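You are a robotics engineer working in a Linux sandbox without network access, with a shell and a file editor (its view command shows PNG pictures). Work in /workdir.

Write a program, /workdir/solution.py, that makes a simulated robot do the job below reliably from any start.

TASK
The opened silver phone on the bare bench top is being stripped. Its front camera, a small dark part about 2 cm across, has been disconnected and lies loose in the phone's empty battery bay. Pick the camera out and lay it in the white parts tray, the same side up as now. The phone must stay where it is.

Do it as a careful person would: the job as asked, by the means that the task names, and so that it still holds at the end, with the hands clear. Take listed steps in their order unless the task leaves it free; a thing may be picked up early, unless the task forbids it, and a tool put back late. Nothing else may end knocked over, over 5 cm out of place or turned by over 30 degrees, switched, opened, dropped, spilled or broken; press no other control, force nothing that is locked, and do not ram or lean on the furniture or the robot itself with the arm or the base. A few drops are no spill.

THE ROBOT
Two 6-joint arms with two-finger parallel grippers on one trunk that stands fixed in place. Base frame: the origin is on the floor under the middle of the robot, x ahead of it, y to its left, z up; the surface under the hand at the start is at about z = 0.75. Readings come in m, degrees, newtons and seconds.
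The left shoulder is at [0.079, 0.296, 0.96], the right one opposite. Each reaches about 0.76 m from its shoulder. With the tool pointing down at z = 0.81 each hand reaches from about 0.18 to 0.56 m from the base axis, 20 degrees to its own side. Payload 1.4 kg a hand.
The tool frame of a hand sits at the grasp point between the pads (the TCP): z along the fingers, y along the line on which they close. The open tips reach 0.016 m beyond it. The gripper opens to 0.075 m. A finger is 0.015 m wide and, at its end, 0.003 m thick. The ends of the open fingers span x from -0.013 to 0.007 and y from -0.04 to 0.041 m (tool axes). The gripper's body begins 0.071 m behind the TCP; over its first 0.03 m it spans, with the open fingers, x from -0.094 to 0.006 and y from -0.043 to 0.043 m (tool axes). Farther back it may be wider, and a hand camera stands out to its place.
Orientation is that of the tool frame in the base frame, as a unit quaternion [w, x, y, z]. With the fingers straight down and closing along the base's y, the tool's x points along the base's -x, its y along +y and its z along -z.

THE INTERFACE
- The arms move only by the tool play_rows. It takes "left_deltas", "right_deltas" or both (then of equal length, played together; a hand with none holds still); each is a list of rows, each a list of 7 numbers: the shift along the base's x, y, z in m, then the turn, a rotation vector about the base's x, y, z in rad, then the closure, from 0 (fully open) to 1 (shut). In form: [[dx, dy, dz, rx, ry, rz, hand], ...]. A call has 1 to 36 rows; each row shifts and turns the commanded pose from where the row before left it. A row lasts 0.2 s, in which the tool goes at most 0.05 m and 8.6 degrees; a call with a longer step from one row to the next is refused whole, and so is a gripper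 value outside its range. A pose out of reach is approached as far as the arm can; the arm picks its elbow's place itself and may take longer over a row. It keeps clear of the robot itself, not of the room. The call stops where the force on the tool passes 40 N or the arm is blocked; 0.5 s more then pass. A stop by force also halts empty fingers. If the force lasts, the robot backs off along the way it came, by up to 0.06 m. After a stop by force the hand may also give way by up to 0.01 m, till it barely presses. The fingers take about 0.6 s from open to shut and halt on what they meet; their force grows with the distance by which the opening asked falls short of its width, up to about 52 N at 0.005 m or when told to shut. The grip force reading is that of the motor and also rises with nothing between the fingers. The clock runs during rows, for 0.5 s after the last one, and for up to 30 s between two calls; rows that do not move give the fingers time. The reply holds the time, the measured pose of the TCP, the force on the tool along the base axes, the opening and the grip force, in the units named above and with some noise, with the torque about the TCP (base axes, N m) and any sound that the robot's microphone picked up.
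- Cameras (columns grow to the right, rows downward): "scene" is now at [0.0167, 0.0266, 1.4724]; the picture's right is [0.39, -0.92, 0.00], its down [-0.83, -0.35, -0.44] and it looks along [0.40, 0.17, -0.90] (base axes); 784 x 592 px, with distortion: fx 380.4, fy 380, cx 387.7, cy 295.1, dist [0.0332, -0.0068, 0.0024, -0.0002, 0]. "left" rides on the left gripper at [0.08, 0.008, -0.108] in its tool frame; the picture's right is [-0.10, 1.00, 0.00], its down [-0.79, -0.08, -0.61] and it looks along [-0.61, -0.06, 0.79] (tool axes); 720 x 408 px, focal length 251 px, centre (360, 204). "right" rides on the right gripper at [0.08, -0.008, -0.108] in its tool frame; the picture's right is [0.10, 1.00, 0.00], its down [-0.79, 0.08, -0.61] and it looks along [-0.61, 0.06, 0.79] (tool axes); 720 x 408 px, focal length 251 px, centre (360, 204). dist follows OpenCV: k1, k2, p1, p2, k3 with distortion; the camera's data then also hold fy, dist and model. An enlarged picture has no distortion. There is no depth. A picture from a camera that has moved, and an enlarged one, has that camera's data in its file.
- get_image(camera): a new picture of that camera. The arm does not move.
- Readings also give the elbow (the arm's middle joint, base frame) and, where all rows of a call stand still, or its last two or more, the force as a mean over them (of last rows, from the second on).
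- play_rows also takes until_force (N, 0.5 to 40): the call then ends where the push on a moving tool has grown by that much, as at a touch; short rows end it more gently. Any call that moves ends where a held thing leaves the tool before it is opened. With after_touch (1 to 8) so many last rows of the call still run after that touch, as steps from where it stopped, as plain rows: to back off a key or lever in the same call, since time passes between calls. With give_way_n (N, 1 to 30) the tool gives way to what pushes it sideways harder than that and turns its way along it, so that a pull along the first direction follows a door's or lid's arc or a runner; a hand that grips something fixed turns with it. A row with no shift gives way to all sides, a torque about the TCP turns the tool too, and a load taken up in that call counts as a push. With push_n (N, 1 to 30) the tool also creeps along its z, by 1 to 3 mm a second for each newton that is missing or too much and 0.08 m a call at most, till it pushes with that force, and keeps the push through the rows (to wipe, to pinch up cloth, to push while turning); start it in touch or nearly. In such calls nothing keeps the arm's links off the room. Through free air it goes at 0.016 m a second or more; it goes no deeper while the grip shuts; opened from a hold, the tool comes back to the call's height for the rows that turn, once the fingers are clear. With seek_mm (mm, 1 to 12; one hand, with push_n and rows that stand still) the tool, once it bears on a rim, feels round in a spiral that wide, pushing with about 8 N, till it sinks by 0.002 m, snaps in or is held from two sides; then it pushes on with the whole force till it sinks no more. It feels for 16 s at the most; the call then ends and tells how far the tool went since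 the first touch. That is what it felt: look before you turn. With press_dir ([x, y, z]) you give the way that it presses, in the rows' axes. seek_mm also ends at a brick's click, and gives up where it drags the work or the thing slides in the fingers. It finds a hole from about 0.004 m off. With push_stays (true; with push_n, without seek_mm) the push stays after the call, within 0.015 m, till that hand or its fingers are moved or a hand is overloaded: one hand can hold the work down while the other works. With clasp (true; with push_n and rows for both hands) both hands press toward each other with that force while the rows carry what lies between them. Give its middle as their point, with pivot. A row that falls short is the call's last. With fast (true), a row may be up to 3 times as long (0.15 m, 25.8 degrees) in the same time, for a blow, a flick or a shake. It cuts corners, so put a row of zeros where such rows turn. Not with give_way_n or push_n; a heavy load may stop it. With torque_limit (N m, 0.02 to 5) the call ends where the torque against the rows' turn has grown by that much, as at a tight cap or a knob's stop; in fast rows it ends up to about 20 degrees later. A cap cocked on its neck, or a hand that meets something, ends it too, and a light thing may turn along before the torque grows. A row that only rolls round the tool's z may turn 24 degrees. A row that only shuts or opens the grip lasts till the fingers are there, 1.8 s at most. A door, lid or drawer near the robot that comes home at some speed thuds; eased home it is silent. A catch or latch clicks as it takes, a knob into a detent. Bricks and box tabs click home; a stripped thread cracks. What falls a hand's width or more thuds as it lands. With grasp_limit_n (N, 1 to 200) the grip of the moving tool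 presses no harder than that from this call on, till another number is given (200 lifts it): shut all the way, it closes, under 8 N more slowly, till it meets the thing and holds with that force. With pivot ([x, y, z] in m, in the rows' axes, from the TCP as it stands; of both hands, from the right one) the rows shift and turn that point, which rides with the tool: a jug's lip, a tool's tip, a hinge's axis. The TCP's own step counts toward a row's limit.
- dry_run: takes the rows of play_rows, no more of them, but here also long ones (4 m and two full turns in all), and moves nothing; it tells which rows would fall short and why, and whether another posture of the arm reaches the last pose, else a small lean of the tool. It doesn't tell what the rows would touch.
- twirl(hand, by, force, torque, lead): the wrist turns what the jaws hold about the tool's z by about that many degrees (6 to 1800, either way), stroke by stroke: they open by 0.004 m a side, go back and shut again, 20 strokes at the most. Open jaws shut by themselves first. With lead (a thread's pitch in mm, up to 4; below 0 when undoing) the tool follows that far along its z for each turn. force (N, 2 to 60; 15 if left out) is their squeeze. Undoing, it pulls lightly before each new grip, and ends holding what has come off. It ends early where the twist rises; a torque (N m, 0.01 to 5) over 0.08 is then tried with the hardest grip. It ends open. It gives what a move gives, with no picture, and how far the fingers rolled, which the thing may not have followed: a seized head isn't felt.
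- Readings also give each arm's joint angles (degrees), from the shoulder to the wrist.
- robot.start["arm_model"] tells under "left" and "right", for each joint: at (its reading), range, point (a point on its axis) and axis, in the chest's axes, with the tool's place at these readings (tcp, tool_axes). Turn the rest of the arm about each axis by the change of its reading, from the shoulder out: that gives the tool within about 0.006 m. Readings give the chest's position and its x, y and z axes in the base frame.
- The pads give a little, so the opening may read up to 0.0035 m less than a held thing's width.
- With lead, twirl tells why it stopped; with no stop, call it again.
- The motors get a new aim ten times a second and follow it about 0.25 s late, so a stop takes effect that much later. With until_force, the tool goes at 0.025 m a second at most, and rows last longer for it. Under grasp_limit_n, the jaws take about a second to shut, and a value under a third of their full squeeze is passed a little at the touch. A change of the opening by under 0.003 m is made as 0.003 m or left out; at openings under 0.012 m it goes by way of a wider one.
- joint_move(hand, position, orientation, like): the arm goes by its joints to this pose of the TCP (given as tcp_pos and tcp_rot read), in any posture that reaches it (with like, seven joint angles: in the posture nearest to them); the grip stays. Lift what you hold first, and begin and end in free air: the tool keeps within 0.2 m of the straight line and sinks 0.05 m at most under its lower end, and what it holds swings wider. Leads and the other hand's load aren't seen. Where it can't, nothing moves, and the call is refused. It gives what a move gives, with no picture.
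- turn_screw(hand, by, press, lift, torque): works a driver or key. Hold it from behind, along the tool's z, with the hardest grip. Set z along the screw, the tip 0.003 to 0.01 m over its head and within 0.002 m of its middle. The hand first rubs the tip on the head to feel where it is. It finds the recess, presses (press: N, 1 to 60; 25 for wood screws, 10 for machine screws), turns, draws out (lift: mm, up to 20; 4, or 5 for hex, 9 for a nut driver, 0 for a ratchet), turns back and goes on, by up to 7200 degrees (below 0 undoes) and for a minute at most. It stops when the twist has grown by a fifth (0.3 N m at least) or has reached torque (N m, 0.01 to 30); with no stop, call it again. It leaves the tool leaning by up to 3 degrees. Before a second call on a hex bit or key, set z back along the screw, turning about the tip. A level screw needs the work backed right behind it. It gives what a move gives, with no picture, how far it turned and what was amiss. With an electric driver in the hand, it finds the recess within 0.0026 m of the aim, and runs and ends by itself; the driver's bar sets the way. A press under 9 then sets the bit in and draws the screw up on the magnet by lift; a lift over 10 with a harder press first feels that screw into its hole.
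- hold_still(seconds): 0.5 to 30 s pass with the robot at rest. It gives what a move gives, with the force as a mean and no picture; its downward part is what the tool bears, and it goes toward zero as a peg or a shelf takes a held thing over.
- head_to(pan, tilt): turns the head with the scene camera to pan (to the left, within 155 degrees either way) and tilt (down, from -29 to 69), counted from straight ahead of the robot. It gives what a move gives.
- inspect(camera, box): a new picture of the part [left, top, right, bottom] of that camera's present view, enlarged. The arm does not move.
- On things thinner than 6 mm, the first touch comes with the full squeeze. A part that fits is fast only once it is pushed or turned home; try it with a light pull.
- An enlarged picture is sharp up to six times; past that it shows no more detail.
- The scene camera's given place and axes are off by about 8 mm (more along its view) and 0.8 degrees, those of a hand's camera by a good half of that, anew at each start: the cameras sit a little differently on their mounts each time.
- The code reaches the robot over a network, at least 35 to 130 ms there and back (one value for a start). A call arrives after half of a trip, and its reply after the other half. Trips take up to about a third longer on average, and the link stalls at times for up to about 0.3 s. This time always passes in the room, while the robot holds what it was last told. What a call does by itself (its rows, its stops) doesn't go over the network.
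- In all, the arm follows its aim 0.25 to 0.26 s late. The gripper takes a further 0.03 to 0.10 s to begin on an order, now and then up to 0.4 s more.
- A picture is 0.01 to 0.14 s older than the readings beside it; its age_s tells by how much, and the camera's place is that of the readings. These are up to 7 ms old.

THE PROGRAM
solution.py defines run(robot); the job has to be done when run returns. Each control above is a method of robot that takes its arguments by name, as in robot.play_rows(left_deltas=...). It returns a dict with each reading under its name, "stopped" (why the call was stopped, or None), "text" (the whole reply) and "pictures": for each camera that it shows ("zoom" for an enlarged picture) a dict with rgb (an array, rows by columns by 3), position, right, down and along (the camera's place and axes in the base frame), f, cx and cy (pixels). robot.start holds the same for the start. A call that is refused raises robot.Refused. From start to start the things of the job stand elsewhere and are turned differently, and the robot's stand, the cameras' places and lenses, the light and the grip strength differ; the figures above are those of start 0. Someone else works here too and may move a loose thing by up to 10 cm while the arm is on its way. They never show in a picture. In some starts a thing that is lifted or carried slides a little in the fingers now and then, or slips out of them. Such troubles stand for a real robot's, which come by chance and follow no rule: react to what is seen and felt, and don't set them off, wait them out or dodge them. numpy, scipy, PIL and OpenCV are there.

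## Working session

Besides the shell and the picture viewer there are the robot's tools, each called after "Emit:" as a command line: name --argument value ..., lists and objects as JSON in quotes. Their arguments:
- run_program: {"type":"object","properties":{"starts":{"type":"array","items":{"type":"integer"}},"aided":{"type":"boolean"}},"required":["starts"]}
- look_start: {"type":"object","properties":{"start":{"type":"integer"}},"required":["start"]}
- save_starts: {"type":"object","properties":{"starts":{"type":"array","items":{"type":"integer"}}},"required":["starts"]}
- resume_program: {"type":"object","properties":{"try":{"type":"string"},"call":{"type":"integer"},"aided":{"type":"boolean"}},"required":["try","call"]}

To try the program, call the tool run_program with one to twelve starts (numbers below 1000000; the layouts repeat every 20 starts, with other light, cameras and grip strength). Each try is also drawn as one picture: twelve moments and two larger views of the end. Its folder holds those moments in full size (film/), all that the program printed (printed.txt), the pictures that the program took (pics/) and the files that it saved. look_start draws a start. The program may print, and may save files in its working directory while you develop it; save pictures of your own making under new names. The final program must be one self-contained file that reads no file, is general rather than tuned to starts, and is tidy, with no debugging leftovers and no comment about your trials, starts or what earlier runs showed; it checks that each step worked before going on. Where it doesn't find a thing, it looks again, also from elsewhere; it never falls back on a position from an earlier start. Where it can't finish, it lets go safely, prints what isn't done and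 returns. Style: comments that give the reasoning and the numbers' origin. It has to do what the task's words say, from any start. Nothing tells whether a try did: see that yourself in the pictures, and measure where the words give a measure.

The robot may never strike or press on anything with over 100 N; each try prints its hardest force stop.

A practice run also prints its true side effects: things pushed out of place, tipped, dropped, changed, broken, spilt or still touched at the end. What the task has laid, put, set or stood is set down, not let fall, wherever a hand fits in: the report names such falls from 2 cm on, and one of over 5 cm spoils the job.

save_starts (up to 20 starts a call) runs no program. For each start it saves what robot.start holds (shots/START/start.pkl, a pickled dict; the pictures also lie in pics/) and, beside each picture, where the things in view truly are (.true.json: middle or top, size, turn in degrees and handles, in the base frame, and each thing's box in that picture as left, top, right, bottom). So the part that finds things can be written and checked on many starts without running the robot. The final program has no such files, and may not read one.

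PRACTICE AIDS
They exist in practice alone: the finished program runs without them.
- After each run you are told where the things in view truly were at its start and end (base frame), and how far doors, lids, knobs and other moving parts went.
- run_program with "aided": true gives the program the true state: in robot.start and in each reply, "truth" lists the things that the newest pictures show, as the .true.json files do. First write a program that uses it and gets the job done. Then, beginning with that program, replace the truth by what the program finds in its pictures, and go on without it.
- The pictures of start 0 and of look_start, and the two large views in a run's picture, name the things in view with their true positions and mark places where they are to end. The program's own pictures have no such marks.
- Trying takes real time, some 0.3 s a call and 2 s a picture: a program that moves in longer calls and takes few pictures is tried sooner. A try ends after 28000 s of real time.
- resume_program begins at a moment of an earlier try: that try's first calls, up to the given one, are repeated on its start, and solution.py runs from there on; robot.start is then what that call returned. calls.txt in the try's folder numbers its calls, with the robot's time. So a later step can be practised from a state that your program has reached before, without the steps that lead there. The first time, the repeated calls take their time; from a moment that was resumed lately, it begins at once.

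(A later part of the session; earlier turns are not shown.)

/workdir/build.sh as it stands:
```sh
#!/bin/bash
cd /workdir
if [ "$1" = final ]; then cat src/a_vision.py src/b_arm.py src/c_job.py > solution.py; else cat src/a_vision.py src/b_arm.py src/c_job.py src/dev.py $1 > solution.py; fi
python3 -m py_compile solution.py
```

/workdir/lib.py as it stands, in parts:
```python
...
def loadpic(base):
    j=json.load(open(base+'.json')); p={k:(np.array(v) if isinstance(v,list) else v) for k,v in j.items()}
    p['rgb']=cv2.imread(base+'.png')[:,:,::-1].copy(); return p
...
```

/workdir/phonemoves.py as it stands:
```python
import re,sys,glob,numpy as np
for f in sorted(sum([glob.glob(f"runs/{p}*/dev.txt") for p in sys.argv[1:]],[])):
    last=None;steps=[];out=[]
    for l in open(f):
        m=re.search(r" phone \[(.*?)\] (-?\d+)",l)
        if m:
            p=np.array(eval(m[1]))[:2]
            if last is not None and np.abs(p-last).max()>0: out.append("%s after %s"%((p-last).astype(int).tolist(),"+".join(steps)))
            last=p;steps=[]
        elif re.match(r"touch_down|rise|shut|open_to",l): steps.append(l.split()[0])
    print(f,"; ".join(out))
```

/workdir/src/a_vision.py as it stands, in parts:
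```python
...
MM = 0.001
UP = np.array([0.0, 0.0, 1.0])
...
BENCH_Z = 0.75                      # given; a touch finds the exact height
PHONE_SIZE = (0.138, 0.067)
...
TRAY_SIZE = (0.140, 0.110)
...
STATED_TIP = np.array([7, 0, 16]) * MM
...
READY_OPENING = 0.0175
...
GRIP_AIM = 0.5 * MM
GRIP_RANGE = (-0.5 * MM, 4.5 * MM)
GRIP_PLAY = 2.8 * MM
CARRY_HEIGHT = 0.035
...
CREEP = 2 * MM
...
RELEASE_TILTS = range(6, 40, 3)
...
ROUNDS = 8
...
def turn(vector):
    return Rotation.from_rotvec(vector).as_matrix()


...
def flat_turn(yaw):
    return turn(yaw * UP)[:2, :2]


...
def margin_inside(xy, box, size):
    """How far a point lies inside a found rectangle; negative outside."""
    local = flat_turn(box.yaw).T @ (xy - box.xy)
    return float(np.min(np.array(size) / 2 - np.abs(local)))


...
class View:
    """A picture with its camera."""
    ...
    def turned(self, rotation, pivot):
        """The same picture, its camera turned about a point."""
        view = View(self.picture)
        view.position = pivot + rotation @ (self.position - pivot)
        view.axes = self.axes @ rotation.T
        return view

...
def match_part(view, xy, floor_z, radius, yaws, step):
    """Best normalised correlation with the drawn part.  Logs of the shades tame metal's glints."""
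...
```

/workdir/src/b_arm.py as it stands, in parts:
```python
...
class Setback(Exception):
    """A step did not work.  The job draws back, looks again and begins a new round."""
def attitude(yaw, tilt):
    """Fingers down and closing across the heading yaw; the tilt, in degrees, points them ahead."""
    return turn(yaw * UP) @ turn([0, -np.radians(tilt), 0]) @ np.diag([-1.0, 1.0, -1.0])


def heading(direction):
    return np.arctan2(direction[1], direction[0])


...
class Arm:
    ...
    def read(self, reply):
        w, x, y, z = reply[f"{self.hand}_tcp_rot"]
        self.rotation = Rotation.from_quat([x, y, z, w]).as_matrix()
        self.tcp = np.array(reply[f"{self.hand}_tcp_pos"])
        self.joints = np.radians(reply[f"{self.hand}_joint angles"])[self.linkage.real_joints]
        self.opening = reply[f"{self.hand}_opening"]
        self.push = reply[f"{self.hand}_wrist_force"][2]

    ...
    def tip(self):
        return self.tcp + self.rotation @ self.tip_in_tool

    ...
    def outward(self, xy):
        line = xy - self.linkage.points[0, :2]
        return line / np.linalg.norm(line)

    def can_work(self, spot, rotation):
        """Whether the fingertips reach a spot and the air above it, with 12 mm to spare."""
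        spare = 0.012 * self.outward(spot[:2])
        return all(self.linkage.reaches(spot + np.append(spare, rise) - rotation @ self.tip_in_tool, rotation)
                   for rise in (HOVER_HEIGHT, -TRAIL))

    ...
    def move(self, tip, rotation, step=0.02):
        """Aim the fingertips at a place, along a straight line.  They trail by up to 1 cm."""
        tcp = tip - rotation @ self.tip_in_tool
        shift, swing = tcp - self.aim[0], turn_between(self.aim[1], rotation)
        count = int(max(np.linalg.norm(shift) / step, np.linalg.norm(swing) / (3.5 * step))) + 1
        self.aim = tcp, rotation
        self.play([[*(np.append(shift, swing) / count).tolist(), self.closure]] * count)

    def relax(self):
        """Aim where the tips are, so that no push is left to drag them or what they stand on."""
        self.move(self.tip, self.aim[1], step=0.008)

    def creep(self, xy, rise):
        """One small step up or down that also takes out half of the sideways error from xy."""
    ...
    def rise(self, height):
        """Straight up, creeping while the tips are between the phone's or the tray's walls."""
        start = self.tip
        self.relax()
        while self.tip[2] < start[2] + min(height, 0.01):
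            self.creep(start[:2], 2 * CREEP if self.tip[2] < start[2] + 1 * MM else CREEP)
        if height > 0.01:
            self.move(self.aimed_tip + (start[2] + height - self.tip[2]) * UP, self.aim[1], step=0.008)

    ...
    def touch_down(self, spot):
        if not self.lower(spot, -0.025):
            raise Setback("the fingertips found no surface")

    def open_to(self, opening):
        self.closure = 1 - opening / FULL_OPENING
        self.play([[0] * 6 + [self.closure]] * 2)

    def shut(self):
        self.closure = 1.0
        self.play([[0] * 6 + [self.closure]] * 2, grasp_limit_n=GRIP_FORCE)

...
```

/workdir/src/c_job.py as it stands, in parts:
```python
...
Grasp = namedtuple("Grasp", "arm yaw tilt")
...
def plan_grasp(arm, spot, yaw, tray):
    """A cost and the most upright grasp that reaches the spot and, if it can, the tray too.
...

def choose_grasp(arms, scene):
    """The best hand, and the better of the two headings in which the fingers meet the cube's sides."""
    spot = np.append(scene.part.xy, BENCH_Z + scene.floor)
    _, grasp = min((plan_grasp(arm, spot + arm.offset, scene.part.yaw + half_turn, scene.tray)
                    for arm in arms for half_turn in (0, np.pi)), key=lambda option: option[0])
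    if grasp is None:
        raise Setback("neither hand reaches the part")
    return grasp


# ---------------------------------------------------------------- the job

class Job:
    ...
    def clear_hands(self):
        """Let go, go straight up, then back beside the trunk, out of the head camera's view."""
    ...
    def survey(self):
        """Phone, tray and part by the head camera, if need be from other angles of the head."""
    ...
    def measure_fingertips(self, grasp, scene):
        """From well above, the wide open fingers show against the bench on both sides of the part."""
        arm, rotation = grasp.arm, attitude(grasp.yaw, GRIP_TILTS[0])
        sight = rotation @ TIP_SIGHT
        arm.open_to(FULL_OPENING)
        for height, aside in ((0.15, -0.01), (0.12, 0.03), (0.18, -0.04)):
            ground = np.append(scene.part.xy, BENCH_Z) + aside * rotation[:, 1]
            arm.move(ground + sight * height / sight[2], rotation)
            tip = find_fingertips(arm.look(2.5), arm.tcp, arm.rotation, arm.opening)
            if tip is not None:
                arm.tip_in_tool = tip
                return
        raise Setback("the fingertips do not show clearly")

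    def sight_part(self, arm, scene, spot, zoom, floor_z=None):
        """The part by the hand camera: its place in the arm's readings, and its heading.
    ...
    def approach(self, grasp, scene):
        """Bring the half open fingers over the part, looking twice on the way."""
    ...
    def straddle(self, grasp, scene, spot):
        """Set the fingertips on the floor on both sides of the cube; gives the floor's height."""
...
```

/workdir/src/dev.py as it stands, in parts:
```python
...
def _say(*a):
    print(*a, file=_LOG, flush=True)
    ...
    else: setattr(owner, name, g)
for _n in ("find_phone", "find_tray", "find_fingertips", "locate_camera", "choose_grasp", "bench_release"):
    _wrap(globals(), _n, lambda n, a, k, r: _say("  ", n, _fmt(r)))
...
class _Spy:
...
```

```bash
cd /workdir && f=runs/018_start46/dev.txt; cut -c1-135 $f | sed -e 's/s tray.*//' -e 's/   move . tip//' -e 's/open .* Fz/Fz/' | sed -n '10,62p'; echo ......; grep -v "^   move" $f | cut -c1-135 | sed -e 's/s tray.*//' -e 's/ phone.*//' | sed -n '45,125p' | grep -v "match_part\|locate_camera None"
```

```text
open_to tip [260.3, 308.8, 930.3] open 75.1 grip 0.1
 [364.1, 54.1, 902.2] lead [-1.1, 1.0, 2.2] Fz -2.2 t 12.0
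  #8 inspect left camera [476.0, 49.0, 753.0] -90  phone [480.0, 40.0, 753.0] -90 
   find_fingertips [7.1, -0.4, 19.2]
== measure_fingertips None
open_to tip [364.2, 54.1, 898.9] open 17.0 grip 0.2
 [478.4, 67.5, 796.1] lead [-2.9, 0.3, 5.1] Fz 0.3 t 15.9
  #11 inspect left camera [476.0, 49.0, 753.0] -90  phone [480.0, 40.0, 753.0] -90 
   locate_camera (R[2.6, 1.6, -0.5], [384.8, 88.8, 910.9])
   match_part Found([480.6, 45.5] 2 0.86)
sight_part tip-spot [-2.1, 22.0, 46.9] yaw 2 offset [-0.8, -21.8, -1.8]
 [483.2, 47.9, 779.0] lead [2.7, 2.4, 7.8] Fz 1.2 t 17.8
  #13 inspect left camera [476.0, 49.0, 753.0] -90  phone [480.0, 40.0, 753.0] -90 
   locate_camera (R[3.2, 1.3, -0.1], [386.4, 75.0, 888.3])
   match_part Found([478.6, 41.8] 2 0.86)
sight_part tip-spot [4.7, 6.1, 28.6] yaw 2 offset [-2.8, -25.4, -0.6]
== approach (Grasp(left 2 12), [478.6, 41.8, 750.4])
 [480.7, 44.1, 776.8] lead [2.2, 1.7, 7.6] Fz 0.9 t 19.4
 [480.0, 42.6, 774.9] lead [2.3, 1.4, 7.7] Fz 2.2 t 20.2
 [479.9, 42.1, 773.1] lead [2.7, 1.4, 7.9] Fz 1.8 t 21.0
 [479.4, 42.1, 771.1] lead [2.6, 1.6, 7.9] Fz 1.7 t 21.8
 [479.5, 41.3, 769.2] lead [2.8, 1.0, 8.0] Fz 1.5 t 22.6
 [479.7, 41.7, 767.6] lead [3.2, 1.1, 8.4] Fz 2.3 t 23.5
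 [479.5, 41.4, 766.2] lead [3.3, 0.8, 9.0] Fz 2.4 t 24.3
 [479.5, 41.3, 762.7] lead [3.6, 0.6, 7.5] Fz 2.1 t 25.2
 [478.3, 41.9, 759.9] lead [2.6, 0.9, 6.7] Fz 1.8 t 26.0
  #23 inspect left camera [476.0, 49.0, 753.0] -90  phone [480.0, 40.0, 753.0] -90 
   locate_camera (R[3.5, 1.4, -0.1], [382.7, 68.9, 869.6])
   match_part Found([478.4, 41.9] 2 0.82)
sight_part tip-spot [-0.1, -0.0, 9.5] yaw 2 offset [-2.9, -25.3, -0.7]
 [478.2, 42.2, 757.7] lead [2.2, 1.2, 6.5] Fz 1.3 t 27.6
 [477.9, 42.1, 755.5] lead [1.6, 1.3, 6.3] Fz 0.7 t 28.4
 [478.0, 43.2, 752.6] lead [1.2, 2.4, 5.4] Fz 2.6 t 29.2
 [477.5, 42.4, 752.1] lead [0.2, 2.3, 6.9] Fz 2.0 t 30.0
 [478.0, 42.1, 751.7] lead [0.0, 2.3, 8.5] Fz 3.4 t 30.9
 [479.1, 41.9, 751.6] lead [0.7, 2.2, 10.4] Fz 2.5 t 31.7
 [479.0, 41.7, 751.4] lead [0.7, 2.0, 12.2] Fz 3.7 t 32.6
 [479.0, 41.8, 751.1] lead [0.7, 2.0, 13.9] Fz 3.8 t 33.4
 [478.9, 41.9, 750.9] lead [0.6, 2.1, 15.7] Fz 4.9 t 34.2
 [479.0, 41.9, 750.8] lead [0.7, 2.1, 17.6] Fz 5.6 t 35.1
 [479.4, 43.5, 752.2] lead [0.5, 1.5, 1.4] Fz 0.8 t 36.3
touch_down tip [479.4, 43.5, 752.2] open 17.0 grip 0.2
  #35 inspect left camera [477.0, 49.0, 753.0] -90  phone [480.0, 40.0, 753.0] -90 
   match_part Found([478.4, 41.9] 2 0.80)
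sight_part tip-spot [1.0, 1.6, 0.0] yaw 2 offset [-2.9, -25.3, -0.7]
== straddle 0.7522
shut tip [481.5, 41.5, 755.3] open 0.0 grip 5.7
open_to tip [481.5, 41.0, 755.6] open 17.0 grip 0.1
!! pick Setback("the fingers did not close on the part's cube")
 [480.7, 42.3, 756.6] lead [-0.7, 1.3, 1.0] Fz -0.5 t 40.5
 [481.5, 41.7, 758.8] lead [-0.3, 1.3, 1.2] Fz 0.6 t 41.4
 [481.6, 41.5, 760.1] lead [-0.2, 1.5, 0.5] Fz -0.5 t 42.2
 [480.9, 42.0, 760.5] lead [-0.8, 2.2, -1.1] Fz -1.4 t 43.0
......
sight_part tip-spot [0.1, -0.9, 44.3] yaw 2 offset [-2.8, -25.2, -0.2]
  #54 inspect left camera [477.0, 47.0, 753.0] -89 
   locate_camera (R[2.9, 1.4, -0.1], [385.6, 67.7, 888.3])
sight_part tip-spot [2.2, -1.1, 28.4] yaw 2 offset [-2.9, -25.8, -0.3]
== approach (Grasp(left 2 12), [479.5, 38.9, 750.7])
  #64 inspect left camera [477.0, 47.0, 753.0] -89 
   locate_camera (R[3.4, 1.5, -0.2], [383.4, 67.7, 870.1])
sight_part tip-spot [-1.9, -0.3, 8.7] yaw 2 offset [-2.6, -25.2, -0.6]
touch_down tip [482.1, 37.4, 756.1] open 17.0 grip 0.0
  #76 inspect left camera [478.0, 46.0, 753.0] -90 
sight_part tip-spot [6.6, -1.4, 0.0] yaw 0 offset [-2.6, -25.2, -0.6]
rise tip [482.4, 37.2, 769.4] open 17.0 grip 0.1
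  #87 inspect left camera [478.0, 46.0, 753.0] -90 
sight_part tip-spot [-1.0, 1.6, 3.9] yaw 0 offset [-2.6, -25.2, -0.6]
  #94 inspect left camera [478.0, 46.0, 753.0] -90 
sight_part tip-spot [0.9, 0.1, -1.9] yaw 0 offset [-2.6, -25.2, -0.6]
== straddle 0.7561
shut tip [476.6, 38.2, 752.9] open 9.2 grip 18.6
rise tip [475.6, 38.5, 785.0] open 9.2 grip 18.7
== pick (Grasp(left 2 12), Release([476.8, 38.5, 756.1] 2 12))
STOPPED stopped in row 14 (left hand): the held thing left the tool; the commanded pose is now the measured one
!! move Setback('the left arm: stopped in row 14 (left hand): the held thing left the tool; the commanded pose is now the measured one'
!! carry Setback('the left arm: stopped in row 14 (left hand): the held thing left the tool; the commanded pose is now the measured one
open_to tip [448.5, -179.5, 797.9] open 17.0 grip 0.1
== clear_hands None
  #108 get_image scene camera [448.0, -122.0, 752.0] -154 
   find_phone Found([484.0, 54.0] 0 0.81)
   find_tray Found([458.0, -196.0] -75 0.93)
  #109 inspect scene camera [448.0, -122.0, 752.0] -154 
  #110 inspect scene camera [448.0, -122.0, 752.0] -154 
   choose_grasp Grasp(right 298 6)
open_to tip [260.8, -310.5, 928.4] open 75.1 grip 0.2
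  #113 inspect right camera [448.0, -122.0, 752.0] -154 
   find_fingertips [4.1, 0.6, 6.7]
== measure_fingertips None
open_to tip [394.6, -12.6, 911.4] open 17.7 grip 0.1
  #116 inspect right camera [448.0, -122.0, 752.0] -154 
sight_part tip-spot [3.6, 25.4, 44.0] yaw 300 offset [0.0, 0.0, 0.0]
  #118 inspect right camera [448.0, -122.0, 752.0] -154 
sight_part tip-spot [3.4, -1.2, 26.0] yaw 300 offset [0.0, 0.0, 0.0]
== approach (Grasp(right 300 6), [455.0, -130.2, 750.0])
  #127 inspect right camera [448.0, -122.0, 752.0] -154 
sight_part tip-spot [0.9, -2.2, 24.1] yaw 300 offset [0.0, 0.0, 0.0]
touch_down tip [455.9, -130.9, 772.7] open 17.7 grip 0.2
  #135 inspect right camera [448.0, -122.0, 752.0] -154 
sight_part tip-spot [8.8, -13.6, 0.0] yaw 296 offset [0.0, 0.0, 0.0]
rise tip [455.1, -131.3, 785.4] open 17.7 grip 0.2
  #150 inspect right camera [448.0, -122.0, 752.0] -154 
sight_part tip-spot [2.4, -1.7, 9.7] yaw 298 offset [0.0, 0.0, 0.0]
  #160 inspect right camera [448.0, -122.0, 752.0] -154 
sight_part tip-spot [2.3, -1.3, 0.8] yaw 296 offset [0.0, 0.0, 0.0]
== straddle 0.7727
shut tip [449.5, -116.9, 773.0] open 0.0 grip 17.6
open_to tip [450.0, -116.5, 772.9] open 17.0 grip 0.1
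!! pick Setback("the fingers did not close on the part's cube")
rise tip [447.5, -117.6, 806.2] open 17.0 grip 0.1
== clear_hands None
  #176 get_image scene camera [448.0, -122.0, 752.0] -154 
   find_phone Found([484.0, 54.0] 0 0.82)
   find_tray Found([458.0, -196.0] -75 0.93)
  #177 inspect scene camera [448.0, -122.0, 752.0] -154 
  #178 inspect scene camera [448.0, -122.0, 752.0] -154 
```

```bash
cd /workdir && python3 - <<'EOF'
p='src/b_arm.py'; s=open(p).read()
s=s.replace('''                self.relax()
                return True''','''                self.move(self.aimed_tip + (stalled - 2) * CREEP * UP, self.aim[1])    # a light push stays
                return True''')
s=s.replace('''    def relax(self):
        """Aim where the tips are, so that no push is left to drag them or what they stand on."""
        self.move(self.tip, self.aim[1], step=0.008)

''','')
s=s.replace('''        self.relax()
''','''        self.move(start, self.aim[1], step=0.008)       # no pull is left that could drag the tips
''')
open(p,'w').write(s)
EOF
cat > src/exp3.py <<'EOF'

def run(robot):
    global GRIP_AIM, GRIP_RANGE, GRIP_FORCE
    robot=_Spy(robot); job = Job(robot); job.clear_hands(); out=open('exp.txt','w')
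    scene=job.survey(); grasp=choose_grasp(job.arms,scene); arm=grasp.arm
    GRIP_RANGE=(-0.01,0.01)
    for gx,GRIP_FORCE in ((-3,7),(-3,7),(-4,7),(0,7),(-3,5),(2,5),(-3,12)):
        GRIP_AIM=gx*MM
        try:
            g,spot=job.approach(grasp,scene)
            fz=job.straddle(g,scene,spot)
            spot,_=job.sight_part(arm,scene,spot,3,fz); tip0=arm.tip
            miss=(arm.tip-spot)@turn(g.yaw*UP); push=arm.push
            arm.shut(); op=arm.opening; tip1=arm.tip; gf=arm._r[arm.hand+'_grip_force']
            arm.rise(0.02)
            r=robot.inspect(camera=arm.hand,box=[290,115,430,195]); T={t['name']:t for t in r['truth'][::-1]}
            c=T.get('front camera')
            print("tilt %.0f gx %+d F %d miss"%(g.tilt,gx,GRIP_FORCE),np.round(miss*1e3,1),"push",push,"shutmove",np.round((tip1-tip0)*1e3,1),"open %.1f %.1f"%(op*1e3,arm.opening*1e3),"grip",gf,"tiprise %.1f"%((arm.tip[2]-fz)*1e3),c and "%.0f %.0f"%((c['centre'][2]-0.753)*1e3,c['yaw']),file=out,flush=True)
            if arm.holding: arm.touch_down(np.append(tip0[:2],fz))
            arm.open_to(READY_OPENING); arm.rise(0.03)
        except Setback as e:
            print(gx,"setback",e,file=out,flush=True)
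        try:
            job.clear_hands(); scene=job.survey(); grasp=Grasp(arm,scene.part.yaw,grasp.tilt)
        except Setback as e:
            print("end",e,file=out,flush=True); return
EOF
./build.sh src/exp3.py
```

```text
(no output)
```

Emit:
run_program --starts '[43,46]' --aided true

```text
start 43: the program ran to its end; ended at 508 s after 544 calls; force stops 0; side effects: none; picture: runs/019_start43/film.png
truly, at the start (base frame, m): front camera middle [0.526, 0.099, 0.753], turned -90.0 degrees; white parts tray top [0.459, -0.085, 0.753], turned 34.0 degrees; opened phone middle [0.53, 0.09, 0.753], turned -90.0 degrees; parts tray middle [0.459, -0.085, 0.757], turned 34.0 degrees; speaker module middle [0.48, 0.07, 0.753], turned -90.0 degrees; logic board middle [0.539, 0.082, 0.753], turned -90.0 degrees
truly, at the end (base frame, m): front camera middle [0.531, 0.095, 0.753], turned -84.0 degrees; white parts tray top [0.459, -0.085, 0.753], turned 34.0 degrees; opened phone middle [0.534, 0.089, 0.753], turned -94.0 degrees; parts tray middle [0.459, -0.085, 0.757], turned 34.0 degrees; phone screw middle [0.471, 0.083, 0.753], turned -94.0 degrees; speaker module middle [0.483, 0.073, 0.753], turned -94.0 degrees; phone screw middle [0.502, 0.079, 0.753], turned -94.0 degrees; phone screw middle [0.494, 0.064, 0.753], turned -94.0 degrees; logic board middle [0.543, 0.08, 0.753], turned -94.0 degrees; fan dial middle [0.616, 0.531, 0.951], turned to 0.0 degrees (shut 0.0, open 120.0); phone screw middle [0.563, 0.059, 0.753], turned -94.0 degrees; phone screw middle [0.584, 0.074, 0.753], turned -94.0 degrees; rear camera middle [0.594, 0.065, 0.753], turned -94.0 degrees
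truly, parts that move: fan dial turns from 0 (shut) to 120 (open) degrees: 0 at the start, 0 to 0 on the way, 0 at the end; tweezer arm turns from 0 (shut) to 3 (open) degrees: 3.2 at the start, 3.2 to 3.2 on the way, 3.2 at the end

start 46: the program ran to its end; ended at 547 s after 552 calls; force stops 0; side effects: none; picture: runs/019_start46/film.png
truly, at the start (base frame, m): front camera middle [0.476, 0.049, 0.753], turned -90.0 degrees; white parts tray top [0.447, -0.21, 0.753], turned -165.0 degrees; opened phone middle [0.48, 0.04, 0.753], turned -90.0 degrees; parts tray middle [0.447, -0.21, 0.757], turned -165.0 degrees; fan dial middle [0.565, 0.483, 0.952], turned to 0.0 degrees (shut 0.0, open 120.0); speaker module middle [0.43, 0.02, 0.753], turned -90.0 degrees; logic board middle [0.49, 0.032, 0.753], turned -90.0 degrees; table fan middle [0.599, 0.475, 0.935], turned -92.0 degrees; fan rotor middle [0.593, 0.41, 1.156], turned to -0.2 degrees (shut 0.0, open 360.0); tilting fan head middle [0.594, 0.44, 1.157], turned to -0.0 degrees (shut 0.0, open 30.0); rear camera middle [0.541, 0.02, 0.753], turned -90.0 degrees
truly, at the end (base frame, m): front camera middle [0.487, 0.042, 0.753], turned -93.0 degrees; white parts tray top [0.447, -0.21, 0.753], turned -165.0 degrees; opened phone middle [0.481, 0.038, 0.753], turned -90.0 degrees; parts tray middle [0.447, -0.21, 0.757], turned -165.0 degrees; phone screw middle [0.419, 0.028, 0.753], turned -90.0 degrees; table fan middle [0.599, 0.475, 0.935], turned -92.0 degrees; speaker module middle [0.431, 0.019, 0.753], turned -90.0 degrees; phone screw middle [0.45, 0.025, 0.753], turned -90.0 degrees; fan rotor middle [0.593, 0.41, 1.156], turned to -0.2 degrees (shut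 0.0, open 360.0); phone screw middle [0.443, 0.01, 0.753], turned -90.0 degrees; tilting fan head middle [0.594, 0.44, 1.157], turned to -0.0 degrees (shut 0.0, open 30.0); logic board middle [0.491, 0.03, 0.753], turned -90.0 degrees; phone screw middle [0.512, 0.01, 0.753], turned -90.0 degrees; phone screw middle [0.532, 0.027, 0.753], turned -90.0 degrees; rear camera middle [0.542, 0.018, 0.753], turned -90.0 degrees
truly, parts that move: fan dial turns from 0 (shut) to 120 (open) degrees: 0 at the start, 0 to 0 on the way, 0 at the end; fan rotor turns from 0 (shut) to 360 (open) degrees: -0.2 at the start, -0.2 to -0.2 on the way, -0.2 at the end; tilting fan head turns from 0 (shut) to 30 (open) degrees: -0 at the start, -0 to -0 on the way, -0 at the end
```

```bash
cd /workdir && for d in runs/019_*; do echo $d; cat $d/exp.txt; done; python3 phonemoves.py 019
```

```text
runs/019_start43
tilt 18 gx -3 F 7 miss [-0.6 -0.5  0. ] push 2.4 shutmove [ 0.5 -0.1  0.2] open 9.8 9.8 grip 8.2 tiprise 14.6 13 -87
tilt 18 gx -3 F 7 miss [ 1.  -1.7  0. ] push 5.7 shutmove [ 2.5  1.2 -0.4] open 9.8 9.8 grip 6.3 tiprise 13.0 14 -87
tilt 18 gx -4 F 7 miss [-0.5 -0.   0. ] push 3.4 shutmove [1.9 0.4 0.6] open 9.8 9.8 grip 8.7 tiprise 14.5 13 -85
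tilt 18 gx +0 F 7 miss [ 1.8 -0.3  0. ] push 6.6 shutmove [ 1.6  1.1 -0.1] open 9.5 9.5 grip 10.4 tiprise 14.4 13 -83
tilt 18 gx -3 F 5 miss [0.5 0.  0. ] push 2.9 shutmove [ 0.7 -1.4  0.5] open 9.0 9.8 grip 41.8 tiprise 14.9 14 -83
tilt 18 gx +2 F 5 miss [ 5.4 -1.1  0. ] push 4.0 shutmove [ 0.4  1.5 -0.2] open 9.2 9.2 grip 20.0 tiprise 15.1 14 -84
tilt 18 gx -3 F 12 miss [ 0.6 -0.2  0. ] push 3.7 shutmove [ 2.1 -1.3 -0.9] open 9.5 9.5 grip 12.9 tiprise 12.8 13 -85
runs/019_start46
tilt 12 gx -3 F 7 miss [-0.8  0.4  0. ] push 2.1 shutmove [-0.1 -0.7 -0.9] open 9.2 9.2 grip 26.9 tiprise 12.5 13 -89
tilt 12 gx -3 F 7 miss [-2.8  0.1  0. ] push 3.2 shutmove [ 1.1 -1.2  0.6] open 9.9 9.9 grip 7.4 tiprise 15.4 14 -89
tilt 12 gx -4 F 7 miss [-2.3 -0.   0. ] push 2.5 shutmove [ 0.2  0.2 -0. ] open 9.9 9.9 grip 9.3 tiprise 15.3 15 -90
tilt 12 gx +0 F 7 miss [ 1.6 -0.1  0. ] push 3.3 shutmove [0.3 0.3 0.5] open 9.5 9.5 grip 10.5 tiprise 14.5 14 -90
tilt 12 gx -3 F 5 miss [-2.1  0.1  0. ] push 2.6 shutmove [ 0.8  0.2 -0.1] open 9.5 9.9 grip 8.0 tiprise 16.1 15 -92
tilt 12 gx +2 F 5 miss [3.  0.1 0. ] push 3.5 shutmove [ 0.4  0.3 -0. ] open 9.9 9.9 grip 8.9 tiprise 13.7 13 -93
tilt 12 gx -3 F 12 miss [-2.2 -0.   0. ] push 3.3 shutmove [ 1.  -0.2  0.1] open 9.5 9.5 grip 10.4 tiprise 15.0 14 -93
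runs/019_start43/dev.txt [0, 2] after touch_down+open_to+rise+rise; [1, 0] after touch_down; [2, -3] after shut+rise; [1, -1] after shut+rise; [1, 0] after touch_down+open_to+rise+rise; [-1, 0] after shut+rise; [0, 1] after touch_down+open_to+rise+rise
runs/019_start46/dev.txt [0, -1] after touch_down+open_to+rise+rise; [0, -1] after touch_down+open_to+rise+rise; [0, -2] after shut+rise; [1, 2] after touch_down+open_to+rise+rise
```

```bash
cd /workdir && cat lib.py | head -20; cat > scale.py <<'EOF'
import re,glob,sys,time,numpy as np
from lib import loadpic
G={'__name__':'offline'}; exec(open('src/a_vision.py').read(),G); globals().update({k:v for k,v in G.items() if not k.startswith('__')})
res=[]
for d in sorted(sum([glob.glob(f"runs/{p}*") for p in sys.argv[1:]],[])):
    zooms=sorted(glob.glob(d+"/pics/*_zoom.png")); L=open(d+"/dev.txt").read().split("\n"); k=-1; n=0; out=[]
    for i,l in enumerate(L):
        if " inspect " in l:
            k+=1
            m=re.search(r"locate_camera \(R(\[.*?\]), (\[.*?\])",L[i+1])
            if not m or n>=6: continue
            v=View(loadpic(zooms[k][:-4])); v=v.turned(turn(np.radians(eval(m[1]))),v.position)
            pos=np.array(eval(m[2]))*MM; off=v.position-pos
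            mm=re.search(r"Found\((\[.*?\]) (-?\d+)",L[i+2]); yaw=np.radians(float(mm[2]))
            p=match_part(v,np.array(eval(mm[1]))*MM,0.751+off[2],0.012,[yaw],0.5*MM); t=time.time()
            ray=np.append(p.xy,0.751+off[2])-v.position
            dz=np.arange(-24,25,4)*MM; sc=[]
            for e in dz:
                q=v.position+ray*(ray[2]+e)/ray[2]
                sc.append(match_part(v,q[:2],q[2],1.5*MM,yaw+np.radians([-2,0,2]),0.15*MM).score)
            sc=np.array(sc); j=np.clip(sc.argmax(),2,len(dz)-3); c=np.polyfit(dz[j-2:j+3],sc[j-2:j+3],2); best=-c[1]/2/c[0]
            out.append("h%.0f:%+.1f"%(-ray[2]*1e3,best*1e3)); n+=1; res.append((np.linalg.norm(ray),-ray[2],best))
    print(d," ".join(out),np.round(sc,2)[::2])
r=np.array(res); print(len(r),"rel %",np.mean(r[:,2]/r[:,1])*100,np.std(r[:,2]/r[:,1])*100,"t",time.time()-t)
EOF
python3 scale.py 013 014 018 017 016_start40 019_start43
```

```text
import numpy as np, cv2, pickle, json
from scipy.spatial.transform import Rotation as Rot
def loadpic(base):
    j=json.load(open(base+'.json')); p={k:(np.array(v) if isinstance(v,list) else v) for k,v in j.items()}
    p['rgb']=cv2.imread(base+'.png')[:,:,::-1].copy(); return p
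def project(p,X):
    d=np.asarray(X)-p['position']; z=d@p['along']; x=d@p['right']/z; y=d@p['down']/z
    if p.get('dist') is not None:
        k1,k2,p1,p2,k3=p['dist']; r2=x*x+y*y; s=1+k1*r2+k2*r2*r2+k3*r2**3
        x,y=x*s+2*p1*x*y+p2*(r2+2*x*x), y*s+p1*(r2+2*y*y)+2*p2*x*y
    return np.stack([p['cx']+p['f']*x,p['cy']+p.get('fy',p['f'])*y],-1)
def rect(p,c,z,hx,hy,res):
    xs=c[0]+hx-np.arange(int(2*hx/res))*res; ys=c[1]+hy-np.arange(int(2*hy/res))*res
    X=np.stack(np.broadcast_arrays(xs[:,None],ys[None,:],z),-1)
    uv=project(p,X).astype(np.float32)-0.5
    return cv2.remap(p['rgb'],uv[...,0],uv[...,1],cv2.INTER_CUBIC)
def save(f,im): cv2.imwrite(f,im[:,:,::-1] if im.ndim==3 else im)
runs/013_start23 h153:-0.3 h119:+0.5 h107:+1.2 [0.46 0.48 0.63 0.83 0.71 0.57 0.42]
runs/013_start26 h128:+4.1 h99:+4.0 h88:+4.7 h134:+4.1 h103:+4.0 h99:+4.2 [0.48 0.45 0.51 0.73 0.72 0.54 0.39]
runs/013_start28 h155:+3.4 h132:+4.4 h122:+4.1 [0.38 0.42 0.56 0.76 0.76 0.6  0.45]
runs/013_start34 h150:+1.6 h119:+1.8 h120:+2.4 [0.36 0.44 0.59 0.77 0.7  0.55 0.4 ]
runs/014_start26 h128:+4.2 h107:+4.2 h87:+4.8 [0.48 0.45 0.46 0.69 0.71 0.54 0.36]
runs/014_start46 h170:+1.9 h147:+3.0 h129:+3.2 h138:-0.3 h129:+0.8 h145:-2.6 [0.58 0.7  0.82 0.86 0.75 0.65 0.54]
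runs/016_start40 h155:+1.0 h142:+1.5 h125:+1.6 h158:+0.3 h145:+1.8 h125:+2.9 [0.39 0.46 0.6  0.8  0.74 0.6  0.46]
runs/017_start37 h162:+3.2 h135:+3.9 h114:+4.4 h154:+3.8 h139:+4.4 h112:+4.8 [0.49 0.46 0.56 0.75 0.78 0.63 0.47]
runs/017_start60 h169:+6.6 h145:+5.8 h128:+4.7 h163:+5.2 h147:+5.4 h129:-27.3 [0.34 0.33 0.33 0.33 0.32 0.32 0.32]
runs/017_start63 h124:+1.7 h115:+1.1 h103:+1.4 [0.45 0.49 0.65 0.85 0.74 0.59 0.43]
runs/018_start39 h147:-3.1 h134:-0.3 h121:+1.0 [0.4  0.53 0.67 0.84 0.73 0.59 0.45]
runs/018_start46 h160:+1.7 h137:+1.8 h119:+3.1 h154:+1.8 h137:+2.8 h119:+3.1 [0.38 0.48 0.62 0.82 0.76 0.62 0.49]
runs/018_start63 h125:+1.4 h116:+1.2 h102:+1.3 [0.46 0.48 0.65 0.84 0.73 0.59 0.42]
runs/018_start66 h155:+1.9 h131:+3.6 h115:+4.1 [0.4  0.47 0.59 0.79 0.78 0.63 0.48]
runs/019_start43 h141:+4.9 h119:+4.8 h99:+5.2 h140:+5.1 h118:+4.8 h100:+4.9 [0.49 0.48 0.5  0.73 0.78 0.59 0.44]
66 rel % 1.9349996291223808 3.288771907984044 t 1.1884777545928955
```

```bash
cd /workdir && python3 - <<'EOF'
p='src/c_job.py'; s=open(p).read()
a=s.index("def choose_grasp("); b=s.index("# ---------------------------------------------------------------- the job")
s=s[:a]+'''def room_for_fingers(scene, yaw):
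    """The least distance from the half open fingers to a wall of phone or tray; negative if they hit it."""
    corners = np.vstack([FINGER_OUTLINE, FINGER_OUTLINE * (1, -1)]) @ flat_turn(yaw).T + scene.part.xy
    return min(np.sign(margin_inside(scene.part.xy, box, size)) * margin_inside(corner, box, size)
               for box, size in ((scene.phone, PHONE_SIZE), (scene.tray, TRAY_SIZE)) for corner in corners)


def choose_grasp(arms, scene):
    """The best hand and heading.  The cube's free sides are gripped, unless a wall is in the way."""
    spot, options = np.append(scene.part.xy, BENCH_Z + scene.floor), []
    for quarter in range(4):
        yaw = scene.part.yaw + quarter * np.pi / 2
        handicap = 80 * (quarter % 2) + 40 * max(2 - room_for_fingers(scene, yaw) / MM, 0)
        for arm in arms:
            cost, grasp = plan_grasp(arm, spot + arm.offset, yaw, scene.tray)
            options.append((cost + handicap, grasp))
    _, grasp = min(options, key=lambda option: option[0])
    if grasp is None:
        raise Setback("neither hand reaches the part")
    return grasp


'''+s[b:]
s=s.replace('''                arm.tip_in_tool = tip
''','''                # The tips truly are about where stated, so the bench seems shifted as much as they do.
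                arm.tip_in_tool, arm.offset = tip, rotation @ (tip - STATED_TIP)
''')
open(p,'w').write(s)
p='src/a_vision.py'; s=open(p).read()
s=s.replace("GRIP_RANGE = (-0.5 * MM, 4.5 * MM)","GRIP_RANGE = (-1 * MM, 4.8 * MM)\nFINGER_OUTLINE = np.array([(0, 13), (14, 13)]) * MM")
open(p,'w').write(s)
p='src/dev.py'; s=open(p).read()
s=s.replace('"choose_grasp", "bench_release")','"choose_grasp", "bench_release", "room_for_fingers")')
open(p,'w').write(s)
EOF
cat > src/exp4.py <<'EOF'

_DROPS=[("tray",-7),("phone",-6),("tray",-11),("phone",12),("tray",0)]
_carry=Job.carry
def _drop(self,grasp,scene,origin):
    if not _DROPS: return _carry(self,grasp,scene,origin)
    what,d=_DROPS.pop(0); arm=grasp.arm
    line=np.linspace(scene.phone.xy,scene.tray.xy,300)
    box,size=(scene.tray,TRAY_SIZE) if what=="tray" else (scene.phone,PHONE_SIZE)
    xy=min(line,key=lambda p:abs(margin_inside(p,box,size)-d*MM))
    spot=np.append(xy,BENCH_Z)+arm.offset; yaw=heading(arm.outward(xy))*0.6
    tilt=next((t for t in RELEASE_TILTS if t>=grasp.tilt and arm.can_work(spot,attitude(yaw,t))),None)
    if tilt is None: return _drop(self,grasp,scene,origin)
    arm.move(spot+CARRY_HEIGHT*UP,attitude(yaw,tilt)); arm.move(arm.aimed_tip+(spot-arm.tip)*(1,1,0),arm.aim[1])
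    arm.open_to(0.03); self.let_go_at=[xy]
    _say("!! carry DROP",what,d); raise Setback("dropped on purpose")
Job.carry=_drop; ROUNDS=16
EOF
./build.sh src/exp4.py
```

```text
(no output)
```

Emit:
run_program --starts '[41,42,44]' --aided true

```text
start 41: the program ran to its end; ended at 364 s after 272 calls; force stops 0; side effects: front camera tipped; picture: runs/020_start41/film.png
truly, at the start (base frame, m): front camera middle [0.426, 0.099, 0.753], turned -90.0 degrees; white parts tray top [0.337, -0.108, 0.753], turned -27.0 degrees; opened phone middle [0.43, 0.09, 0.753], turned -90.0 degrees; speaker module middle [0.38, 0.07, 0.753], turned -90.0 degrees; parts tray middle [0.337, -0.108, 0.757], turned -27.0 degrees; logic board middle [0.439, 0.082, 0.753], turned -90.0 degrees; rear camera middle [0.491, 0.07, 0.753], turned -90.0 degrees; opened phone middle [0.697, 0.28, 0.8], turned -85.0 degrees
truly, at the end (base frame, m): front camera middle [0.382, -0.015, 0.752], turned 21.0 degrees; white parts tray top [0.337, -0.108, 0.753], turned -27.0 degrees; opened phone middle [0.43, 0.09, 0.753], turned -90.0 degrees; parts tray middle [0.337, -0.108, 0.757], turned -27.0 degrees; speaker module middle [0.38, 0.07, 0.753], turned -90.0 degrees; logic board middle [0.44, 0.082, 0.753], turned -90.0 degrees; rear camera middle [0.491, 0.07, 0.753], turned -90.0 degrees; table fan middle [0.551, 0.524, 0.935], turned -90.0 degrees; fan rotor middle [0.547, 0.46, 1.156], turned to -0.2 degrees (shut 0.0, open 360.0); tilting fan head middle [0.547, 0.489, 1.157], turned to -0.0 degrees (shut 0.0, open 30.0); speaker module middle [0.649, 0.256, 0.8], turned -85.0 degrees; opened phone middle [0.697, 0.28, 0.8], turned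 -85.0 degrees
truly, parts that move: fan rotor turns from 0 (shut) to 360 (open) degrees: -0.2 at the start, -0.2 to -0.2 on the way, -0.2 at the end; tilting fan head turns from 0 (shut) to 30 (open) degrees: -0 at the start, -0 to -0 on the way, -0 at the end; tweezer arm turns from 0 (shut) to 3 (open) degrees: 3.2 at the start, 3.2 to 3.2 on the way, 3.2 at the end
Looking again: dropped on purpose
Looking again: the phone, the tray or the part (lens up) is not in sight
Looking again: the phone, the tray or the part (lens up) is not in sight
Looking again: the phone, the tray or the part (lens up) is not in sight
Looking again: the phone, the tray or the part (lens up) is not in sight
Looking again: the phone, the tray or the part (lens up) is not in sight
Looking again: the phone, the tray or the part (lens up) is not in sight
Looking again: the phone, the tray or the part (lens up) is not in sight
Looking again: the phone, the tray or the part (lens up) is not in sight
Looking again: the phone, the tray or the part (lens up) is not in sight
Looking again: the phone, the tray or the part (lens up) is not in sight
Looking again: the phone, the tray or the part (lens up) is not in sight
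Looking again: the phone, the tray or the part (lens up) is not in sight
Looking again: the phone, the tray or the part (lens up) is not in sight
Looking again: the phone, the tray or the part (lens up) is not in sight
Looking again: the phone, the tray or the part (lens up) is not in sight
Not done: the front camera was not seen lying lens up in the parts tray.

start 42: the program ran to its end; ended at 379 s after 278 calls; force stops 0; side effects: front camera tipped; picture: runs/020_start42/film.png
truly, at the start (base frame, m): front camera middle [0.476, 0.099, 0.753], turned -90.0 degrees; white parts tray top [0.451, -0.092, 0.753], turned 121.0 degrees; opened phone middle [0.48, 0.09, 0.753], turned -90.0 degrees; parts tray middle [0.451, -0.092, 0.757], turned 121.0 degrees; speaker module middle [0.43, 0.07, 0.753], turned -90.0 degrees; logic board middle [0.489, 0.082, 0.753], turned -90.0 degrees
truly, at the end (base frame, m): front camera middle [0.469, 0.111, 0.753], turned 131.0 degrees; white parts tray top [0.451, -0.092, 0.753], turned 121.0 degrees; opened phone middle [0.48, 0.09, 0.753], turned -90.0 degrees; speaker module middle [0.43, 0.07, 0.753], turned -90.0 degrees; parts tray middle [0.451, -0.092, 0.757], turned 121.0 degrees; phone screw middle [0.449, 0.077, 0.753], turned -90.0 degrees; phone screw middle [0.442, 0.062, 0.753], turned -90.0 degrees; fan dial middle [0.566, 0.531, 0.951], turned to 0.0 degrees (shut 0.0, open 120.0); logic board middle [0.49, 0.082, 0.753], turned -90.0 degrees; phone screw middle [0.511, 0.062, 0.753], turned -90.0 degrees; phone screw middle [0.531, 0.079, 0.753], turned -90.0 degrees; rear camera middle [0.541, 0.07, 0.753], turned -90.0 degrees; table fan middle [0.601, 0.524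, 0.935], turned -90.0 degrees; fan rotor middle [0.597, 0.46, 1.156], turned to -0.2 degrees (shut 0.0, open 360.0); tilting fan head middle [0.597, 0.489, 1.157], turned to -0.0 degrees (shut 0.0, open 30.0)
truly, parts that move: fan dial turns from 0 (shut) to 120 (open) degrees: 0 at the start, 0 to 0 on the way, 0 at the end; fan rotor turns from 0 (shut) to 360 (open) degrees: -0.2 at the start, -0.2 to -0.2 on the way, -0.2 at the end; tilting fan head turns from 0 (shut) to 30 (open) degrees: -0 at the start, -0 to -0 on the way, -0 at the end; tweezer arm turns from 0 (shut) to 3 (open) degrees: 3.2 at the start, 3.2 to 3.2 on the way, 3.2 at the end
Looking again: the left arm: stopped in row 4 (left hand): the held thing left the tool; the commanded pose is now the measured one
Looking again: the phone, the tray or the part (lens up) is not in sight
Looking again: the phone, the tray or the part (lens up) is not in sight
Looking again: the phone, the tray or the part (lens up) is not in sight
Looking again: the phone, the tray or the part (lens up) is not in sight
Looking again: the phone, the tray or the part (lens up) is not in sight
Looking again: the phone, the tray or the part (lens up) is not in sight
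Looking again: the phone, the tray or the part (lens up) is not in sight
Looking again: the phone, the tray or the part (lens up) is not in sight
Looking again: the phone, the tray or the part (lens up) is not in sight
Looking again: the phone, the tray or the part (lens up) is not in sight
Looking again: the phone, the tray or the part (lens up) is not in sight
Looking again: the phone, the tray or the part (lens up) is not in sight
Looking again: the phone, the tray or the part (lens up) is not in sight
Looking again: the phone, the tray or the part (lens up) is not in sight
Looking again: the phone, the tray or the part (lens up) is not in sight
Not done: the front camera was not seen lying lens up in the parts tray.

start 44: the program ran to its end; ended at 381 s after 269 calls; force stops 0; side effects: none; picture: runs/020_start44/film.png
truly, at the start (base frame, m): front camera middle [0.426, 0.099, 0.753], turned -90.0 degrees; white parts tray top [0.376, -0.115, 0.753], turned -167.0 degrees; opened phone middle [0.43, 0.09, 0.753], turned -90.0 degrees; speaker module middle [0.38, 0.07, 0.753], turned -90.0 degrees; parts tray middle [0.376, -0.115, 0.757], turned -167.0 degrees; logic board middle [0.439, 0.082, 0.753], turned -90.0 degrees; rear camera middle [0.491, 0.07, 0.753], turned -90.0 degrees; speaker module middle [0.649, 0.256, 0.8], turned -85.0 degrees; tweezer arm middle [0.709, -0.136, 0.792], turned to 3.2 degrees (shut 0.0, open 3.0); opened phone middle [0.697, 0.28, 0.8], turned -85.0 degrees
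truly, at the end (base frame, m): front camera middle [0.42, 0.065, 0.758], turned -105.0 degrees; white parts tray top [0.376, -0.115, 0.753], turned -167.0 degrees; opened phone middle [0.43, 0.09, 0.753], turned -90.0 degrees; parts tray middle [0.376, -0.115, 0.757], turned -167.0 degrees; speaker module middle [0.38, 0.07, 0.753], turned -90.0 degrees; logic board middle [0.439, 0.082, 0.753], turned -90.0 degrees; rear camera middle [0.491, 0.07, 0.753], turned -90.0 degrees; table fan middle [0.551, 0.524, 0.935], turned -90.0 degrees; fan rotor middle [0.547, 0.46, 1.156], turned to -0.2 degrees (shut 0.0, open 360.0); tilting fan head middle [0.547, 0.489, 1.157], turned to -0.0 degrees (shut 0.0, open 30.0); speaker module middle [0.649, 0.256, 0.8], turned -85.0 degrees; opened phone middle [0.697, 0.28, 0.8], turned -85.0 degrees
truly, parts that move: tweezer arm turns from 0 (shut) to 3 (open) degrees: 3.2 at the start, 3.2 to 3.2 on the way, 3.2 at the end; fan rotor turns from 0 (shut) to 360 (open) degrees: -0.2 at the start, -0.2 to -0.2 on the way, -0.2 at the end; tilting fan head turns from 0 (shut) to 30 (open) degrees: -0 at the start, -0 to -0 on the way, -0 at the end
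Looking again: the left arm: stopped in row 4 (left hand): the held thing left the tool; the commanded pose is now the measured one
Looking again: the phone, the tray or the part (lens up) is not in sight
Looking again: the phone, the tray or the part (lens up) is not in sight
Looking again: the phone, the tray or the part (lens up) is not in sight
Looking again: the phone, the tray or the part (lens up) is not in sight
Looking again: the phone, the tray or the part (lens up) is not in sight
Looking again: the phone, the tray or the part (lens up) is not in sight
Looking again: the phone, the tray or the part (lens up) is not in sight
Looking again: the phone, the tray or the part (lens up) is not in sight
Looking again: the phone, the tray or the part (lens up) is not in sight
Looking again: the phone, the tray or the part (lens up) is not in sight
Looking again: the phone, the tray or the part (lens up) is not in sight
Looking again: the phone, the tray or the part (lens up) is not in sight
Looking again: the phone, the tray or the part (lens up) is not in sight
Looking again: the phone, the tray or the part (lens up) is not in sight
Looking again: the phone, the tray or the part (lens up) is not in sight
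Not done: the front camera was not seen lying lens up in the parts tray.
```

```bash
cd /workdir && python3 show.py 020 | sed -e 's/!!carry DROP/\n   DROP/g'
```

```text
020_start41 T0.95 L/0/6 s(0.7,-0.1,0.0) shut10.6 
   DROP tray -7 T0.95 T0.94 T0.95 T0.94 T0.94 T0.95 T0.95 T0.94 T0.94 T0.94 T0.94 T0.94 T0.95 T0.94 T0.95 T0.95 T0.94 T0.94 T0.94 T0.94 T0.94 T0.94 T0.94 T0.94 T0.94 T0.94 T0.94 T0.94 T0.94 T0.94 T0.94 T0.94 T0.94 T0.94 T0.94 T0.94 T0.94 T0.94 T0.94 T0.94 T0.94 T0.94 T0.95 T0.94 T0.94 cpu250 | phone [0, 0, 0] tray [0, 0, 0] part in tray [103, 2] 752.0
020_start42 T0.94 tipsNone L/-2/6 s(-0.9,1.4,0.0) shut9.5 STOP: the held thing left the too T0.94 T0.93 T0.94 T0.93 T0.93 T0.93 T0.94 T0.93 T0.94 T0.94 T0.93 T0.94 T0.93 T0.93 T0.94 T0.94 T0.94 T0.94 T0.94 T0.93 T0.93 T0.93 T0.93 T0.94 T0.93 T0.93 T0.94 T0.94 T0.94 T0.94 T0.94 T0.93 T0.94 T0.93 T0.93 T0.93 T0.93 T0.93 T0.94 T0.93 T0.93 T0.94 T0.94 T0.93 T0.93 cpu251 | phone [0, 0, 0] tray [0, 0, 0] part in tray [-120, -165] 753.0
020_start44 T0.94 L/0/6 s(1.0,0.5,0.0) shut9.6 STOP: the held thing left the too T0.94 T0.95 T0.95 T0.94 T0.94 T0.95 T0.94 T0.94 T0.95 T0.94 T0.94 T0.95 T0.95 T0.94 T0.95 T0.94 T0.94 T0.95 T0.95 T0.94 T0.95 T0.94 T0.94 T0.95 T0.94 T0.94 T0.95 T0.94 T0.94 T0.95 T0.94 T0.94 T0.95 T0.94 T0.94 T0.95 T0.95 T0.94 T0.95 T0.94 T0.94 T0.95 T0.94 T0.94 T0.95 cpu249 | phone [0, 0, 0] tray [0, 0, 0] part in tray [-165, 83] 758.0
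```

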